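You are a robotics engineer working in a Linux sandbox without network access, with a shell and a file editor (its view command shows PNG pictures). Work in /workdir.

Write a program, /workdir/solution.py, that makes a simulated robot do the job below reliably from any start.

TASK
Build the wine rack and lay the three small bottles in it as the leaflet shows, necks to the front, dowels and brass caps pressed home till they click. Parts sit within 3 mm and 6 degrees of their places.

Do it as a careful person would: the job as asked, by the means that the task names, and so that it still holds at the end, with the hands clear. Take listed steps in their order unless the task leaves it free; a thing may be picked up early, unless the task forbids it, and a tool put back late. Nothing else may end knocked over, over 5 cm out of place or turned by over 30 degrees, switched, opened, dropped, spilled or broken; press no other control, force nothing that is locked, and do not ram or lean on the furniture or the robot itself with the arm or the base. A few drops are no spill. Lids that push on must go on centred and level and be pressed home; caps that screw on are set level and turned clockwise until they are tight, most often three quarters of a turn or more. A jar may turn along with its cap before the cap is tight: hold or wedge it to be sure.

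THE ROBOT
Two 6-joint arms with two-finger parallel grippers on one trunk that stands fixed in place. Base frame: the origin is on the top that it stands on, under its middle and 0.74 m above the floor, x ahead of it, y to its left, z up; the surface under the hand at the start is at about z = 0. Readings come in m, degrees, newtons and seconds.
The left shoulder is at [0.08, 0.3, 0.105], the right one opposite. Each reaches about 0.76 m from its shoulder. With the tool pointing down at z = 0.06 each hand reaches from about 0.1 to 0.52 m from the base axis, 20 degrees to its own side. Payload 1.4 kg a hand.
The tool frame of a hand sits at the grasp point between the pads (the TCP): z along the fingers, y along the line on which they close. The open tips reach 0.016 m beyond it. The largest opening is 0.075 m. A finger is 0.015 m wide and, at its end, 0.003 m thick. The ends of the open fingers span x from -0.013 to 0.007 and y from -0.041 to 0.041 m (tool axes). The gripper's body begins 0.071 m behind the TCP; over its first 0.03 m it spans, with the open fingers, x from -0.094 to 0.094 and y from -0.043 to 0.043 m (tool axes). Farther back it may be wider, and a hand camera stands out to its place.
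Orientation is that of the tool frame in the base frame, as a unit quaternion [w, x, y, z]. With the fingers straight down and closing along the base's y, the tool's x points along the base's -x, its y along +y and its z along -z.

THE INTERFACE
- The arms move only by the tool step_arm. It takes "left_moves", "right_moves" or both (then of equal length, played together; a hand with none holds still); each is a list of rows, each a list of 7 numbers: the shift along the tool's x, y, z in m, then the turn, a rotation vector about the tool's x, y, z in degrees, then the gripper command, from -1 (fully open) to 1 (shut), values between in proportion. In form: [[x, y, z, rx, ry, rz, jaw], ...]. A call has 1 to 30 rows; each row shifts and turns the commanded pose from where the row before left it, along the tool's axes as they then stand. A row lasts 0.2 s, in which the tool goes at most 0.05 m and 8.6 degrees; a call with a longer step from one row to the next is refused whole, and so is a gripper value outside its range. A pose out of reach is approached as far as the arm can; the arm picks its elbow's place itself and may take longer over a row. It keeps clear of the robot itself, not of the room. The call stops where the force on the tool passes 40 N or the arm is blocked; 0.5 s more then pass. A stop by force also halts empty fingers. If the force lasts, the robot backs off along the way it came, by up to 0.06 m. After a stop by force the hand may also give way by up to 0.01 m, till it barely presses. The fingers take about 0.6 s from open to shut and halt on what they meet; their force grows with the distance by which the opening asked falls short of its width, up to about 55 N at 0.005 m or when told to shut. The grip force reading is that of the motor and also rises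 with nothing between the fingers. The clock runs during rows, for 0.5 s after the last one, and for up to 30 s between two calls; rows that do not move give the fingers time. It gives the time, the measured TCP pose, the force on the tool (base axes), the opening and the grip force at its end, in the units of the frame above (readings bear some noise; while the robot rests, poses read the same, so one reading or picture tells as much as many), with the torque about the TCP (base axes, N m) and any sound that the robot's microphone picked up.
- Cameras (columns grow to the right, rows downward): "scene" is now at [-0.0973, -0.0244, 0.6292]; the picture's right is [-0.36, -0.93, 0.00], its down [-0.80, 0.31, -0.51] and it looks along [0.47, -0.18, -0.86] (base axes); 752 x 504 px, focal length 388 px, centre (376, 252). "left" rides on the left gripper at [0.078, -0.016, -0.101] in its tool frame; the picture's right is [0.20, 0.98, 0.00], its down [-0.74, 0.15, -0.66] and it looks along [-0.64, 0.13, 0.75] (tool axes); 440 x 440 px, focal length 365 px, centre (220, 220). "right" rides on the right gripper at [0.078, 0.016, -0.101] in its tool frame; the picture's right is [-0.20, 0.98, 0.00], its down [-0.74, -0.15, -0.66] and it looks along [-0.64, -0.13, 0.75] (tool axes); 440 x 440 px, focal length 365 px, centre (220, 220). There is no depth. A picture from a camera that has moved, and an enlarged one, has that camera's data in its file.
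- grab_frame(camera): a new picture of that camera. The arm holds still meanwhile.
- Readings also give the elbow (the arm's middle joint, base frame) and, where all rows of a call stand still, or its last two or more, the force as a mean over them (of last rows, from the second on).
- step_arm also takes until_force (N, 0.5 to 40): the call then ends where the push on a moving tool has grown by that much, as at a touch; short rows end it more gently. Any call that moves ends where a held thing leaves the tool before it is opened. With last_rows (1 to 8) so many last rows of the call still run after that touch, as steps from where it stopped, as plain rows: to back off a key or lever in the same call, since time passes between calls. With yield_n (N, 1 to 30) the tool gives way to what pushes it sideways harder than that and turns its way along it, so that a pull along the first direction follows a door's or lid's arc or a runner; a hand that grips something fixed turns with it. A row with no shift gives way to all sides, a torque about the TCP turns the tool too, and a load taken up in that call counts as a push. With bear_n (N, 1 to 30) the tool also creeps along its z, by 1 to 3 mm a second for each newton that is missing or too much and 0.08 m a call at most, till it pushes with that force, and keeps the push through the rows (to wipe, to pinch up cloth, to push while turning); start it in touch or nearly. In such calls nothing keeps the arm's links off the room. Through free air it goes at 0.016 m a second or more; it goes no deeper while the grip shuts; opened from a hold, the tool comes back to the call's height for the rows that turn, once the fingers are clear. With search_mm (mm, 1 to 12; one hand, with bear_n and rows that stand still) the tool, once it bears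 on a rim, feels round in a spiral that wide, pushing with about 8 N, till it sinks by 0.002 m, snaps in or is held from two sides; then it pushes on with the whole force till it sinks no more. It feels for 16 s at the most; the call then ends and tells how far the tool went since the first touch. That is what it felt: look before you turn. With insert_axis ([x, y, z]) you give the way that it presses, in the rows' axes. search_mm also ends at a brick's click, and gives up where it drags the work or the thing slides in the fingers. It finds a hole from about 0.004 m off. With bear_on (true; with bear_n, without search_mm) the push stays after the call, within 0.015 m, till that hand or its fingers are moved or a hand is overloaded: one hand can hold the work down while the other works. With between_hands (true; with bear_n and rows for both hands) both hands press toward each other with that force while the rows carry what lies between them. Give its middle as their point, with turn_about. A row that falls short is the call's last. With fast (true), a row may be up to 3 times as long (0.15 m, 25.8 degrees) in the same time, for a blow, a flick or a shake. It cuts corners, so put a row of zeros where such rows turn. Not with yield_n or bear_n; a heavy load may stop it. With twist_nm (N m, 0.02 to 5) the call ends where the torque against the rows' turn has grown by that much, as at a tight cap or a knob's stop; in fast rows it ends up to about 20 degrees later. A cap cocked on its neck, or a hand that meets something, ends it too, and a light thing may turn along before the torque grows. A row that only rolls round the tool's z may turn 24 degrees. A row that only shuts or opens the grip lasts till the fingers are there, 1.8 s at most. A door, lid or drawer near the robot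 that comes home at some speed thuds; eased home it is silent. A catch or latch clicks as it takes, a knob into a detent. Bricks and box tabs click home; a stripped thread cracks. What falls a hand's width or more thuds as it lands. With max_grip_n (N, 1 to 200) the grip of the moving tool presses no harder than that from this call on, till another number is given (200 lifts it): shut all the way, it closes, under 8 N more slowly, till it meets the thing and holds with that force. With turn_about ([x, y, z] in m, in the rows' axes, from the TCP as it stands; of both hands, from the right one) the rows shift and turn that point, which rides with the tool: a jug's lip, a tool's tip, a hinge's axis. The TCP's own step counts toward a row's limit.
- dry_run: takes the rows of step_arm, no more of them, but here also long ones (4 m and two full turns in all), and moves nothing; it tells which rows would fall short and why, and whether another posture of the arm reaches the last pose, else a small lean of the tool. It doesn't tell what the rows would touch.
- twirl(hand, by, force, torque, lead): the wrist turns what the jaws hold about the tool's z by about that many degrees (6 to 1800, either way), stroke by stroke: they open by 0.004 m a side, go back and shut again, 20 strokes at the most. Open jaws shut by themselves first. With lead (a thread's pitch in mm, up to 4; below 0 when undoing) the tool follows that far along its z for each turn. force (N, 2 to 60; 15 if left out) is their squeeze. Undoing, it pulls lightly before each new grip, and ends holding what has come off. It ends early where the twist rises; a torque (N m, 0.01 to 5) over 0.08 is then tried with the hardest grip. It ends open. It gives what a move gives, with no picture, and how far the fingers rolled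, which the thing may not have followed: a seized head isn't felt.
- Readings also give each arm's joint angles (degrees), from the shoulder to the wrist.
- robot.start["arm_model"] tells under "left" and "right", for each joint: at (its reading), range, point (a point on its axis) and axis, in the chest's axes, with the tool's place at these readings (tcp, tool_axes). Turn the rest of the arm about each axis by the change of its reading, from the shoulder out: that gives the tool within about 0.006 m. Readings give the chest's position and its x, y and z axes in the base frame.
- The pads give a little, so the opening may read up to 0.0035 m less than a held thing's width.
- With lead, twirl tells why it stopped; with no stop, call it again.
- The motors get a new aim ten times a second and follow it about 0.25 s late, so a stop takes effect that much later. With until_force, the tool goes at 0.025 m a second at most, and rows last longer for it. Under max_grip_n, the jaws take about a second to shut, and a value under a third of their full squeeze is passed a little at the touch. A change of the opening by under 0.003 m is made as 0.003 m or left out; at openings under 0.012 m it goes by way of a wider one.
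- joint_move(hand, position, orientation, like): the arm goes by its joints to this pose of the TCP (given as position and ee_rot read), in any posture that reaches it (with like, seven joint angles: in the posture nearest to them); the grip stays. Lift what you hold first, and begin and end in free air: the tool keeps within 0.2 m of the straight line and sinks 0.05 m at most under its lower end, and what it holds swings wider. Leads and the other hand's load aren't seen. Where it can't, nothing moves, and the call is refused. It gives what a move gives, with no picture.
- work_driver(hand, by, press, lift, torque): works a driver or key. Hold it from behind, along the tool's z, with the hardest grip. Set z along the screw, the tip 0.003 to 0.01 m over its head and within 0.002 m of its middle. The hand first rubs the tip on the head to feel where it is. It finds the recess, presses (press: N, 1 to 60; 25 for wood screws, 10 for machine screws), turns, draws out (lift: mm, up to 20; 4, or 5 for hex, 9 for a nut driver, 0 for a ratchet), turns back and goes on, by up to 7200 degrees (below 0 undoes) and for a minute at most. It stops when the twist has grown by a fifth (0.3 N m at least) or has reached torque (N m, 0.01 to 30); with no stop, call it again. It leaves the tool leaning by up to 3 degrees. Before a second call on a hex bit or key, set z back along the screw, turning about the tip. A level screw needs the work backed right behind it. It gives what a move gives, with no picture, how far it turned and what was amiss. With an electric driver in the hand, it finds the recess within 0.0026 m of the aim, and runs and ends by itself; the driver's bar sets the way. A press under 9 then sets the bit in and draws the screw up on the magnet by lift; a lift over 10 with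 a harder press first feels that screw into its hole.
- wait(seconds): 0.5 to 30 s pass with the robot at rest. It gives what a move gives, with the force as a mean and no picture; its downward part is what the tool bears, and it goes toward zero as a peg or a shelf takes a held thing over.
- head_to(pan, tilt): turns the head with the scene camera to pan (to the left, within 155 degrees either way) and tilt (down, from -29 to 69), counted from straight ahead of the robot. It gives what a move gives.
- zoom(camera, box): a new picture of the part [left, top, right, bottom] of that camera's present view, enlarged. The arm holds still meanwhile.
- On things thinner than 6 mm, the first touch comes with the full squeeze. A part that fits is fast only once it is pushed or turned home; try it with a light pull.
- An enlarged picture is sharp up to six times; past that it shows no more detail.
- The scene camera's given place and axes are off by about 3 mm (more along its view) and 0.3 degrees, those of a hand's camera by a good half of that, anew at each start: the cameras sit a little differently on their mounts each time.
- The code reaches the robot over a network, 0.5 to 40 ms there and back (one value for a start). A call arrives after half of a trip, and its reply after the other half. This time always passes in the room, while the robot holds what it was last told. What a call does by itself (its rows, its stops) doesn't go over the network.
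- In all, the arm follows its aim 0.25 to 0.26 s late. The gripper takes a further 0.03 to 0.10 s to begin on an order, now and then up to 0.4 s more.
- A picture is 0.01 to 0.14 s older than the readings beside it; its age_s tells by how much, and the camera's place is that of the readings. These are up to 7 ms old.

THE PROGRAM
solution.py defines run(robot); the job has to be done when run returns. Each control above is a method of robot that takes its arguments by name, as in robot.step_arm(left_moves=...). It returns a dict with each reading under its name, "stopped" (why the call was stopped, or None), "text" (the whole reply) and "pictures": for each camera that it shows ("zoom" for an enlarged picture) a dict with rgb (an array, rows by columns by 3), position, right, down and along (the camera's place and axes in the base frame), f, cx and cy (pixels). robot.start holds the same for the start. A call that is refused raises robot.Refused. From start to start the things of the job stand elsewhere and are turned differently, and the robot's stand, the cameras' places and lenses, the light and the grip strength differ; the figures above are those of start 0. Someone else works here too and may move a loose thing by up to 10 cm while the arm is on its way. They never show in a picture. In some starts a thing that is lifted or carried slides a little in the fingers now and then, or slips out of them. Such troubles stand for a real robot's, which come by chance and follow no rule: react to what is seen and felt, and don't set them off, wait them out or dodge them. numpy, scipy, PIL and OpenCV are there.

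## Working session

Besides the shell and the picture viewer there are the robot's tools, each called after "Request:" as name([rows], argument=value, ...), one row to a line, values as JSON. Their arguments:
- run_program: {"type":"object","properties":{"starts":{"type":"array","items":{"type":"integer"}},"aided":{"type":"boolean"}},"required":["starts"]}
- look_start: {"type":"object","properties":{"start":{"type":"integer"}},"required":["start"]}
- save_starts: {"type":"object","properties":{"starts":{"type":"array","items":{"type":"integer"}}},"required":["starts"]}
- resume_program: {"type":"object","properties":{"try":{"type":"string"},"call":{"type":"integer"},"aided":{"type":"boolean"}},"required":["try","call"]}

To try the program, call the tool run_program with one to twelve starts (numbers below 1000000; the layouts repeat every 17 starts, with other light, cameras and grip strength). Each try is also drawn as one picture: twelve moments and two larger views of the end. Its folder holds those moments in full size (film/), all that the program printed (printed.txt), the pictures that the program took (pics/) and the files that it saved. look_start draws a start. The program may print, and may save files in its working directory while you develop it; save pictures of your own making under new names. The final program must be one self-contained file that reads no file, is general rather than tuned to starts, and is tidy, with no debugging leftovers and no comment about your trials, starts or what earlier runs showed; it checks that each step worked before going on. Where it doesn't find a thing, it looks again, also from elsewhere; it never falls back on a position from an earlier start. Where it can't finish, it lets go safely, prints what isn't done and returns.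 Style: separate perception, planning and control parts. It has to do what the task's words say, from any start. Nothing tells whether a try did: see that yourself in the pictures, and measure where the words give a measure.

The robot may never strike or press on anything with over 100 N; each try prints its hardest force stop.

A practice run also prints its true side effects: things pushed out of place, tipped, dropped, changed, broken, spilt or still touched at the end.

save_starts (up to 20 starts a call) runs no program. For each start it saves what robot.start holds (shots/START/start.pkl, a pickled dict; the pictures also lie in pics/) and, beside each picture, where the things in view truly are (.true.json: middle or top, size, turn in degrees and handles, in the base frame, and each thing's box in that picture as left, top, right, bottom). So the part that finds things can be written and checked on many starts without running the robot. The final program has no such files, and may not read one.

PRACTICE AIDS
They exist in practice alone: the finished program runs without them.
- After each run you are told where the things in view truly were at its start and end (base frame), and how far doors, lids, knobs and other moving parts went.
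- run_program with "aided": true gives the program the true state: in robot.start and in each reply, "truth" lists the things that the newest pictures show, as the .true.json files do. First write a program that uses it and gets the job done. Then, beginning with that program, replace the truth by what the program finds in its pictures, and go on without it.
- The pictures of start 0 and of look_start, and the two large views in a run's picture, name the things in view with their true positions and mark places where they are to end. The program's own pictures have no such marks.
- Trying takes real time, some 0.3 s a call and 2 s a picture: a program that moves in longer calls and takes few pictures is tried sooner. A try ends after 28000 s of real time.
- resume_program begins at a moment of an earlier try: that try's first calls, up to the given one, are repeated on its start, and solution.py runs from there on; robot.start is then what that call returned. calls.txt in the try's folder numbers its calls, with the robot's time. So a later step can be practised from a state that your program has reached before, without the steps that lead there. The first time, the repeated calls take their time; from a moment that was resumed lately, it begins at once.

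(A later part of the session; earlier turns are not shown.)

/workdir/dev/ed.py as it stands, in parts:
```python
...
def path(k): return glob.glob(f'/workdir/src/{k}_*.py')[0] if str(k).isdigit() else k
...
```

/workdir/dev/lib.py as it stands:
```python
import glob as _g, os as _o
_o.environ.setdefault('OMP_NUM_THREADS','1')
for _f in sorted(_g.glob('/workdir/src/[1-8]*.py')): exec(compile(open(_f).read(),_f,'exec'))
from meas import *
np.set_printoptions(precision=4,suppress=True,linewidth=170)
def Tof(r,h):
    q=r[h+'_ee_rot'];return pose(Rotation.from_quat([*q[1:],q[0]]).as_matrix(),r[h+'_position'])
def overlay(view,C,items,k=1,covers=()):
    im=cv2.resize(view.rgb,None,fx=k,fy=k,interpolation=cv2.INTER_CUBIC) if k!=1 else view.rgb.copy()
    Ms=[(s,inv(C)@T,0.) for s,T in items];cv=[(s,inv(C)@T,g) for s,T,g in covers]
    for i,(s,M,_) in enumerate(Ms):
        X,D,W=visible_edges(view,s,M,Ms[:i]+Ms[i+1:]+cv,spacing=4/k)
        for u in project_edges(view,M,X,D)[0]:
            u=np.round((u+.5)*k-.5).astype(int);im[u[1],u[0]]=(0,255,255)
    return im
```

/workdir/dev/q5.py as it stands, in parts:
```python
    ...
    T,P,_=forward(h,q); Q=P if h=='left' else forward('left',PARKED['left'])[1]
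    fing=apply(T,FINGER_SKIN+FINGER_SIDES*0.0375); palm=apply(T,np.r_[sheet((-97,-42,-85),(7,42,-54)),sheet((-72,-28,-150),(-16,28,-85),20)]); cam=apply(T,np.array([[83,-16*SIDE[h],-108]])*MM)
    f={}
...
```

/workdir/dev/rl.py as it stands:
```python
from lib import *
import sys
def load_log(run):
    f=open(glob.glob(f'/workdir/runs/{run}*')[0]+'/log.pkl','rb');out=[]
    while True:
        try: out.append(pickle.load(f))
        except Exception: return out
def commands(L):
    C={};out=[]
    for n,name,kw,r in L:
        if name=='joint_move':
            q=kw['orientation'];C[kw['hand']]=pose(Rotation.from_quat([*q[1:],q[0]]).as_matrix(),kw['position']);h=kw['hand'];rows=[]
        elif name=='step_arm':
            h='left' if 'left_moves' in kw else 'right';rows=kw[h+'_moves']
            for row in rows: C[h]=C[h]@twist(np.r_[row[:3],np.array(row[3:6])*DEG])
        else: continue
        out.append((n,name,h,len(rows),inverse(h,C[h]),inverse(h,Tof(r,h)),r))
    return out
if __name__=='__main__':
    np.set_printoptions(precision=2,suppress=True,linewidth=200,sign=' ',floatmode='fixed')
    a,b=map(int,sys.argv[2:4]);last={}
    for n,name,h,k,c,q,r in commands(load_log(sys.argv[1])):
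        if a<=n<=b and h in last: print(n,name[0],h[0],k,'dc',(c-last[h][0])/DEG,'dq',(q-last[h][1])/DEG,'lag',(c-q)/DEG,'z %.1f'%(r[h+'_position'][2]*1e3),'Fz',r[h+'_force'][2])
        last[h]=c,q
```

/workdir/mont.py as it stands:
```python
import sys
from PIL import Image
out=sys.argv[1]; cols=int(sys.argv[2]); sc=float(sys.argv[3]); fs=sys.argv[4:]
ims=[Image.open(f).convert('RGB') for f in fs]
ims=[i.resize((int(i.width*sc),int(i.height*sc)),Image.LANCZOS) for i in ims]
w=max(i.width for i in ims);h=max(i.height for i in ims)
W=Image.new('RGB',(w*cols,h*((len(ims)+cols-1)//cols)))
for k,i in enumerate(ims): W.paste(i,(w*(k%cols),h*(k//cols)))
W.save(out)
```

```bash
cd /workdir/dev; for g in 0.0 0.019 0.0375; do sed "s/FINGER_SIDES\*0.0375/FINGER_SIDES*$g/" q5.py > q5b.py; echo gap/2 $g; python q5b.py | grep -v missed | sed -E 's/ [a-z_]+ [0-9-]+\([0-2]\)//g'; done; python - <<'E'
import sys; sys.path.insert(0,'/workdir/dev')
from rl import *
for n,name,kw,r in load_log('020_start107')[-3:]: print(name, r.get('left_finger_gap'), r.get('right_finger_gap'))
E
```

```text
gap/2 0.0
own err 31 330 fing_plate 7(5) palm_plate 52(14) palm_up 65(90) palm_sh 53(5) cam_up 62(61) cam_col 89(7) 
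other err 14 220 fing_plate 39(40) fing_up 55(4) fing_col 79(6) palm_plate 48(3) palm_up 51(28) palm_col 88(31) cam_plate 67(5) 
gap/2 0.019
own err 24 330 fing_plate 14(27) fing_up 63(51) palm_up 61(30) palm_sh 49(4) cam_up 62(59) cam_col 87(6) 
other err 15 220 fing_plate 25(26) fing_col 85(77) palm_plate 48(4) palm_up 47(3) cam_plate 66(5) 
gap/2 0.0375
own err 18 330 fing_plate 10(27) fing_up 48(27) palm_up 63(57) cam_up 62(62) cam_col 87(5) 
other err 22 220 fing_plate 21(34) fing_up 37(3) fing_col 70(57) palm_up 48(10) palm_col 83(3) cam_plate 69(5) Traceback (most recent call last):
  File "<stdin>", line 3, in <module>
  File "/workdir/dev/rl.py", line 4, in load_log
    f=open(glob.glob(f'/workdir/runs/{run}*')[0]+'/log.pkl','rb');out=[]
FileNotFoundError: [Errno 2] No such file or directory: '/workdir/runs/020_start107/log.pkl'
```

```bash
cd /workdir; grep -H -A7 -E "grip .*lean -(40|46|52) " runs/0{16,19,22}_*/dev.txt | grep -E "grip|close|\*\*" | sed -E 's/ +/ /g; s/runs.//; s/.dev.txt//' | cut -c1-130
```

```text
019_start116:33 62s grip post1[194 -48 19] hold(right lean -40 x 5 z 40 slack 9 cost 0.2 head 94)
019_start116-40 78s close: F [-1.3 1. 2.8] gap 22.6 tool [192.7 -46. 23.8]
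022_start121:42 75s grip post3[270 -50 25] hold(right lean -40 x 9 z 68 slack 9 cost 0.3 head 96)
022_start121-47 84s close: F [0.3 1.1 3.7] gap 10.5 tool [273.1 -71.8 43.9]
022_start121:139 205s grip dowel0[198 -39 6] hold(right lean -52 x 10 z 38 slack 9 cost 3.1 head 157)
022_start121-144 217s close: F [-1.4 -0.2 4.6] gap 10.3 tool [210.9 -43.8 16.3]
022_start123:48 75s grip post3[238 -85 26] hold(right lean -40 x 5 z 40 slack 9 cost 0.1 head 87)
022_start123-53 83s close: F [2. 0.9 3.4] gap 22.7 tool [237.5 -80.9 30.4]
022_start127:162 218s grip dowel2[237 40 15] hold(right lean -46 x 10 z 24 slack 2 cost 7.2 head 66)
022_start127-176 235s close: F [4.5 2.2 0.6] gap 10.3 tool [238.4 38.8 26.9]
022_start130:41 73s grip post0[239 -58 17] hold(right lean -40 x 5 z 40 slack 9 cost 0.3 head 90)
022_start130-46 81s close: F [-0.1 -1.8 3. ] gap 22.6 tool [239.2 -55.3 22.5]
022_start131:260 352s grip dowel0[ 366 -324 34] hold(right lean -46 x 10 z 38 slack 9 cost 0.0 head 1)
022_start131-263 360s ** the dowel is not where it was
022_start132:150 220s grip dowel3[165 35 6] hold(right lean -46 x 10 z 38 slack 9 cost 0.1 head 90)
022_start132-157 236s close: F [ 0.9 -0.3 4.4] gap 10.2 tool [165.4 21.8 15.5]
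022_start134:192 257s grip dowel0[241 -28 6] hold(right lean -40 x 9 z 38 slack 9 cost 1.1 head 35)
022_start134-200 268s ** stopped in row 1 (right hand): the force on the tool passed its limit at 40 N (the readings are from afte
022_start134:311 394s grip dowel0[ 271 -221 6] hold(right lean -46 x 10 z 38 slack 9 cost 2.6 head 88)
022_start134-317 405s close: F [ 4.5 -4.6 2.4] gap 10.2 tool [ 271.9 -235. 16.6]
```

```bash
cd /workdir; ls runs/022_start131/v{16,22}*; python mont.py pics/a.png 2 0.9 runs/022_start131/v162.jpg runs/022_start131/v163.jpg runs/022_start131/v224.jpg runs/022_start134/v263.jpg
```

```text
runs/022_start131/v162.jpg
runs/022_start131/v163.jpg
runs/022_start131/v166.jpg
runs/022_start131/v223.jpg
runs/022_start131/v224.jpg
runs/022_start131/v227.jpg
```

View /workdir/pics/a.png

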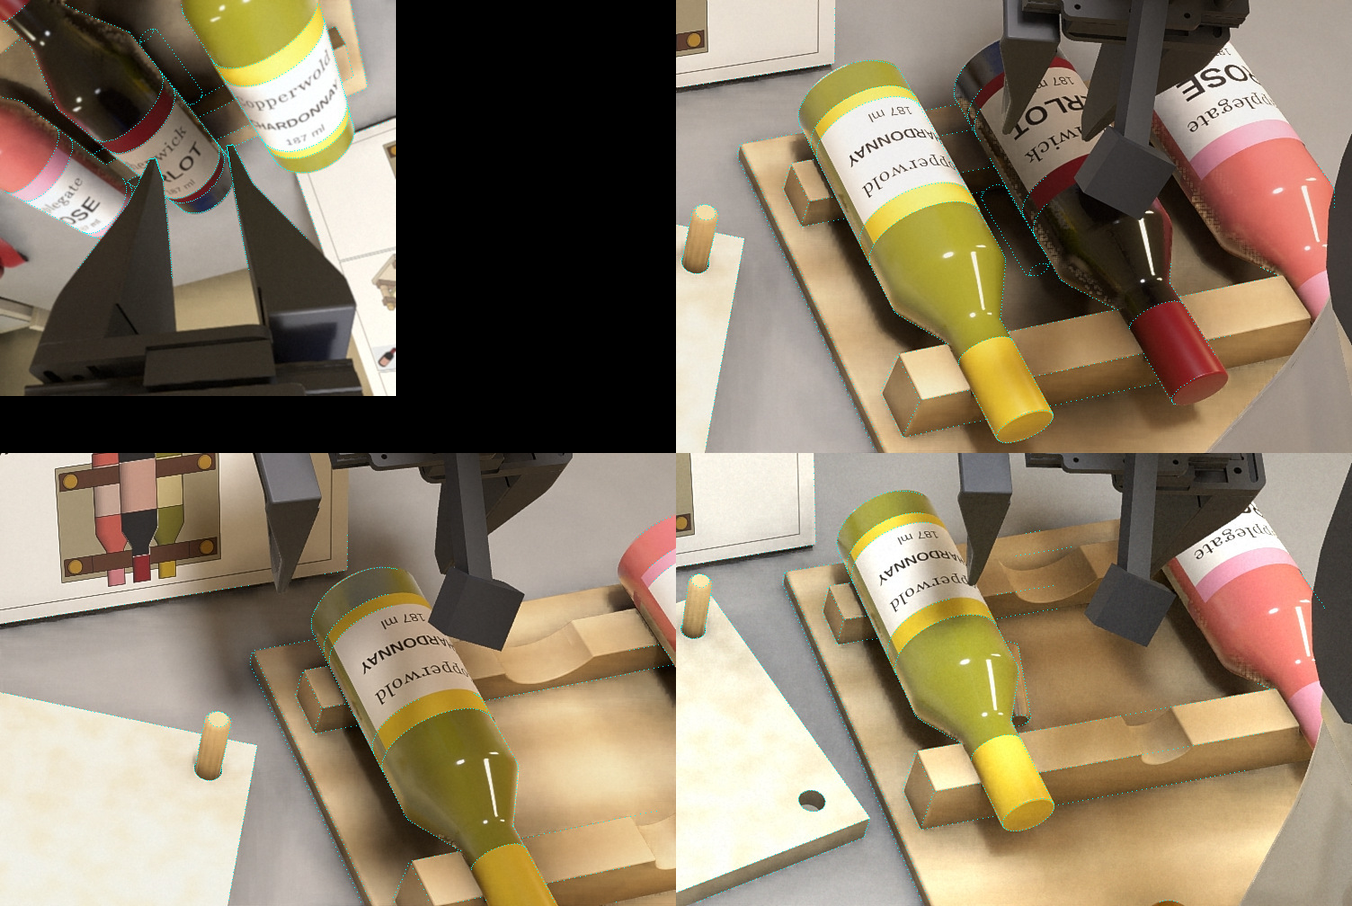

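```bash
cd /workdir; sed -n '/^STRETCH/,$p' src/40_belief.py; sed -n '/^class Frame/,/^class Part/p' src/40_belief.py | grep -E "def |\"\"\""; cat dev/t2.py dev/ed.py
```

```text
STRETCH = 0.7 * MM * 24 * MM


def align(belief, view, camera, parts, covers, slide=()):
    """An iterated Kalman step that lays the parts' edges on the picture's; covers are (shape, room pose, margin).

    Light makes things look a little larger or smaller than they are, so each part may swell and stretch as a whole.
    """
    def relate(x):
        C, Jc = camera.linear(x)
        back = inv(C)
        frames = [part.linear(x) for part in parts]
        return back, [back @ T for T, _ in frames], np.concatenate([adjoint(back) @ (J - Jc) for _, J in frames])

    def outlines(back, poses):
        fixed = [(shape, back @ T, grow) for shape, T, grow in covers]
        moving = [(part.shape, M, 1.2 * MM if part.kind == "finger" else 0.0) for part, M in zip(parts, poses)]
        return [visible_edges(view, part.shape, M, fixed + moving[:i] + moving[i + 1:])
                for i, (part, M) in enumerate(zip(parts, poses))]

    x, count = belief.mean.copy(), len(parts)
    back, poses, J = relate(x)
    edges = outlines(back, poses)
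    blocks = [slice(6 * i, 6 * i + 6) for i in range(count)]
    S, spans = J @ belief.cov @ J.T, np.full(count, 2.5)
    for i, (M, (X, D, _)) in enumerate(zip(poses, edges)):
        if len(X):
            G = edge_gradients(view, apply(M, X), project_edges(view, M, X, D)[1])
            spans[i] += 2.5 * np.sqrt(np.percentile(((G @ S[blocks[i], blocks[i]]) * G).sum(1), 80))
    final = False
    for turn_number in range(12):
        flat = [project_edges(view, M, X, D) for M, (X, D, _) in zip(poses, edges)]
        wide = [i for i in range(count) if turn_number == 0 and parts[i] in slide and spans[i] > 12 and len(edges[i][0])]
        if wide:
            uv, normal, W = (np.concatenate([(*flat[i], edges[i][2])[k] for i in wide]) for k in range(3))
            slid = ((best_slide(view, uv, normal, W, min(spans[wide].max(), 110)) - uv) * normal).sum(1)
            slid = dict(zip(wide, np.split(slid, np.cumsum([len(edges[i][0]) for i in wide])[:-1])))
        spans = np.minimum(spans, 36)
        rows = {}
        for i, (M, (X, _, W), (uv, normal)) in enumerate(zip(poses, edges, flat)):
            if len(X) and (i in wide or not wide):
                P = apply(M, X)
                offset, clear = (slid[i], np.ones(len(X))) if i in wide else match_edges(view, uv, normal, spans[i])
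                noise = np.hypot(0.5, 0.12 * MM * view.f / np.median(P[:, 2]))
                G = edge_gradients(view, P, normal)
                shape = parts[i].shape
                growth = np.array([0.7 * noise * np.median(P[:, 2]) / view.f * shape.outward(X),
                                   STRETCH / shape.reach ** 2 * (X - shape.middle)])
                rows[i] = G, offset, W * clear, noise, (G[:, :3] * (growth @ M[:3, :3].T)).sum(-1)
        S, moved, step = J @ belief.cov @ J.T, J @ (x - belief.mean), np.zeros(6 * count)
        for tight in (0.6, 0.4, 0.25, 0.25):
            A, b = np.zeros((6 * count, 6 * count)), np.zeros(6 * count)
            for i, (G, offset, W, noise, swell) in rows.items():
                width = max(tight * spans[i], 1.5 * noise)
                w = W / (1 + len(W) / 40) / max(noise, 0.1 * spans[i]) ** 2
                if i not in wide:
                    w = w / (1 + ((offset - G @ step[blocks[i]]) / width) ** 2) ** 2
                weighted = G.T * w - (G.T * w) @ swell.T @ np.linalg.solve(np.eye(2) + (swell * w) @ swell.T, swell * w)
                A[blocks[i], blocks[i]], b[blocks[i]] = weighted @ G, weighted @ offset
            gain = np.linalg.inv(np.eye(6 * count) + A @ S)
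            pull = gain @ (b + A @ moved)
            step = S @ pull - moved
        reach = belief.cov @ J.T
        x = belief.mean + reach @ pull
        if final:
            break
        final = spans.max() <= 4
        back, poses, J = relate(x)
        if wide or final or turn_number == 2:
            edges = outlines(back, poses)
        spans = np.maximum(np.minimum(spans * 0.65, 20 if wide else 36), 2.5)
    support, seen = dict.fromkeys(parts, 0.0), dict.fromkeys(parts, 0.0)
    for i, (G, offset, W, noise, swell) in rows.items():
        seen[parts[i]] = edges[i][2].sum()
        support[parts[i]] = W @ np.exp(-0.5 * ((offset - G @ step[blocks[i]]) / (2.5 * noise)) ** 2) / seen[parts[i]]
    cov = belief.cov - reach @ gain @ A @ reach.T
    return Match(x, (cov + cov.T) / 2, support, seen)


    """A pose that hangs on a parent frame (or the room), uncertain by a twist in its own axes."""
    def __init__(self, belief, parent, local, cov):
    def linear(self, x):
        """The pose for the unknowns x, and its twist in the room for a change of each of them."""
    def pose(self):
    def offset(self):
        """The pose in the parent's frame."""
    def attach(self, parent, T, cov, axes=None):
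        """Hangs the frame on a parent at the room pose T; cov is that of a twist of the frame axes (default: level at T)."""
    def doubt(self, cov, axes=None):
        """Adds the uncertainty of a twist of the frame axes (default: level at its own place)."""
    def reframe(self, T):
        """Calls another room pose the frame's own, for a thing that looks the same there."""
from sv import *
import sys
def bench_of(s,v):
    b=Bench();b.cameras['scene'].local=v.T
    b.linkages['left'].update(PARKED['left'],.075);b.linkages['right'].update(np.array([-95,50,30,70,90,0])*DEG,.075)
    return b
def mosaic_run(run):
    import replay
    F=replay.Fake(glob.glob(f'/workdir/runs/{run}')[0]);v=None;truth={}
    for n,name,kw,r in F.log:
        if name=='grab_frame' and v is None:
            b=View.of(dict(r['pictures']['scene'],rgb=cv2.imread(F.files[n])[...,::-1].copy()));v=b.crop(b.pixels(apply(inv(b.T),list(product(*WORK_AREA.T,(0,.09))))),4).scaled(1000)
        elif name=='zoom': v.paste(View.of(dict(r['pictures']['zoom'],rgb=cv2.imread(F.files[n])[...,::-1].copy())))
        elif v is not None: break
        for t in r.get('truth',[]): truth[(t['name'],tuple(t['centre']))]=dict(t,kind=K.get(t['name'],t['name']))
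    return v,list(truth.values())
if __name__=='__main__':
  for s in sys.argv[1:]:
    v,tr=mosaic_of(int(s)) if s.isdigit() else mosaic_run(s);b=bench_of(s,v);t=time.process_time();b.search(v,'scene');l1=[p.kind for p in b.lost()]
    if l1: b.search(v,'scene',1.6)
    t=time.process_time()-t
    out=[];err=[]
    off=np.median([min([p.middle-q['centre'] for p in b.known(q['kind'])],key=norm) for q in tr if b.known(q['kind'])],0)
    for q in tr:
        c=b.known(q['kind']);e=min([norm(p.middle-off-q['centre']) for p in c]+[9])
        if q['kind'] in SHAPES:
            if e>.006: out.append('%s %s off %.0f'%(q['kind'],q['centre'],e*1e3))
            else: err.append(e)
    print(s,'%.0fs'%t,'err %.1f/%.1f'%(np.mean(err)*1e3,max(err)*1e3),'lost',l1,[p.kind for p in b.lost()],out,flush=True)
    cv2.imwrite(f'/workdir/pics/det{s}.png',overlay(v,b.cameras['scene'].pose,[(p.shape,p.pose) for p in b.known()])[...,::-1])
    pickle.dump(b,open(f'/workdir/dev/bench{s}.pkl','wb'))
import glob
def path(k): return glob.glob(f'/workdir/src/{k}_*.py')[0] if str(k).isdigit() else k
def sub(k, old, new, count=1):
    p=path(k);s=open(p).read(); assert s.count(old)==count,(p,old[:80],s.count(old)); open(p,'w').write(s.replace(old,new))
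def between(k, a, b, new):
    p=path(k);s=open(p).read();i=s.index(a);j=s.index(b,i+1) if b else len(s);open(p,'w').write(s[:i]+new+s[j:])
```

```bash
cd /workdir; git init -q . 2>/dev/null; printf 'runs/\nshots/\npics/\nstart0/\n*.pkl\n*.npy\n__pycache__/\n' > .gitignore; git add -A >/dev/null 2>&1; git -c user.name=me -c user.email=me@x commit -qm "after run 022" ; sed -n '/^def /p' src/10_geometry.py; sed -n '/^def about/,/^$/p;/^def level/,/^$/p;/^def spread/,/^$/p' src/10_geometry.py src/40_belief.py; sed -n 1,24p src/10_geometry.py; grep -n "TOPS\|toppled\|\.upright" src/*.py | cut -c1-140
```

```text
def rot(axis, angle):
def pose(R=np.eye(3), p=(0, 0, 0)):
def shift(x=0.0, y=0.0, z=0.0):
def about(point, yaw):
def above(T, height):
def turn(axis, angle):
def level(x, y, z, yaw=0.0):
def inv(T):
def apply(T, X):
def norm(v):
def unit(v):
def wrap(angle, period=2 * np.pi):
def bearing(v):
def twist(v):
def untwist(T):
def adjoint(T):
def blend(A, B, k):
def line_samples(a, b, step):
def circle_samples(centre, radius, step):
def about(point, yaw):
    """A turn about the upright through a point."""
    return shift(*point) @ turn(EZ, yaw) @ shift(*-point)

def level(x, y, z, yaw=0.0):
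    return pose(rot(EZ, yaw), (x, y, z))

def spread(shifts, turns):
    """A covariance of a twist from deviations in mm and degrees."""
    return np.diag(np.r_[np.broadcast_to(shifts, 3) * MM, np.broadcast_to(turns, 3) * DEG] ** 2)

from contextlib import contextmanager, suppress
from functools import cache, cached_property
from itertools import chain, filterfalse, islice, product, takewhile

import cv2
import numpy as np
from scipy.spatial.transform import Rotation

# ======================================================================================
# Geometry: poses are 4 x 4 matrices, twists are three shifts and a rotation vector
# ======================================================================================

MM = 0.001
DEG = np.pi / 180
EX, EY, EZ = np.eye(3)


def rot(axis, angle):
    return cv2.Rodrigues(np.asarray(axis, float) * angle)[0]


def pose(R=np.eye(3), p=(0, 0, 0)):
    T = np.eye(4)
    T[:3, :3], T[:3, 3] = R, p
src/20_models.py:87:TOPS = {"parts board": [(-145, 145, 125, 9)], "bottle board": [(-145, 145, 125, 9), (-31, 150, 115, 17)], "plinth": [(-1
src/40_belief.py:101:    def toppled(self):
src/40_belief.py:102:        return self.kind in ("dowel", "post", "cap") and not self.upright
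src/55_bench.py:74:        for part in self.known(*TOPS):
src/55_bench.py:76:            for x0, x1, half, top in TOPS[part.kind] if part is not without else ():
src/55_bench.py:85:            ground = np.zeros(len(skin)) if part.kind in TOPS else self.ground(skin)
src/90_job.py:61:        if part.toppled and part not in self.inspected:
src/90_job.py:147:            for part in sorted(self.loose(place.kind), key=lambda part: (not part.upright, norm(part.middle - home[:3, 3])
src/90_job.py:163:        if part.toppled and (push := Planner(self.bench, part).nudge()):bash: git: command not found
```

```bash
cd /workdir; wc -l src/*; ls dev runs | head -80
```

```text
   254 src/10_geometry.py
   172 src/20_models.py
   168 src/30_pictures.py
   250 src/40_belief.py
   123 src/50_search.py
   262 src/55_bench.py
   325 src/60_plan.py
   225 src/70_arm.py
    52 src/75_eyes.py
   293 src/80_skills.py
   230 src/90_job.py
  2354 total
dev:
E5.npy
a4.py
base.py
bench016_start10.pkl
bench016_start3.pkl
bench016_start6.pkl
bench016_start7.pkl
bench17.pkl
bench18.pkl
bench19.pkl
bench20.pkl
bench21.pkl
bench22.pkl
bench23.pkl
bench24.pkl
bench25.pkl
bench26.pkl
bench27.pkl
bench28.pkl
bench29.pkl
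bench30.pkl
bench31.pkl
bench32.pkl
bench33.pkl
c1.py
c2.py
c3.py
c4.py
cal_006_start0.pkl
cal_006_start17.pkl
calls.py
col.py
e.py
e1.py
e2.py
e3.py
e4.py
e5.py
ed.py
f1.py
f2.py
f3.py
hooks.py
j1.py
j2.py
j3.py
j4.py
k1.py
kin.py
kin0.py
lagdata.pkl
lib.py
lib0.py
logger.py
m1.py
m2.py
meas.py
mk.sh
parts.py
plot.py
q1.py
q2.py
q3.py
q4.py
q5.py
q5b.py
replay.py
rl.py
s1.py
shapes.py
st.py
sv.py
t1.py
t2.py
t3.py
t4.py
t5.py
tr.sh
view.py
```

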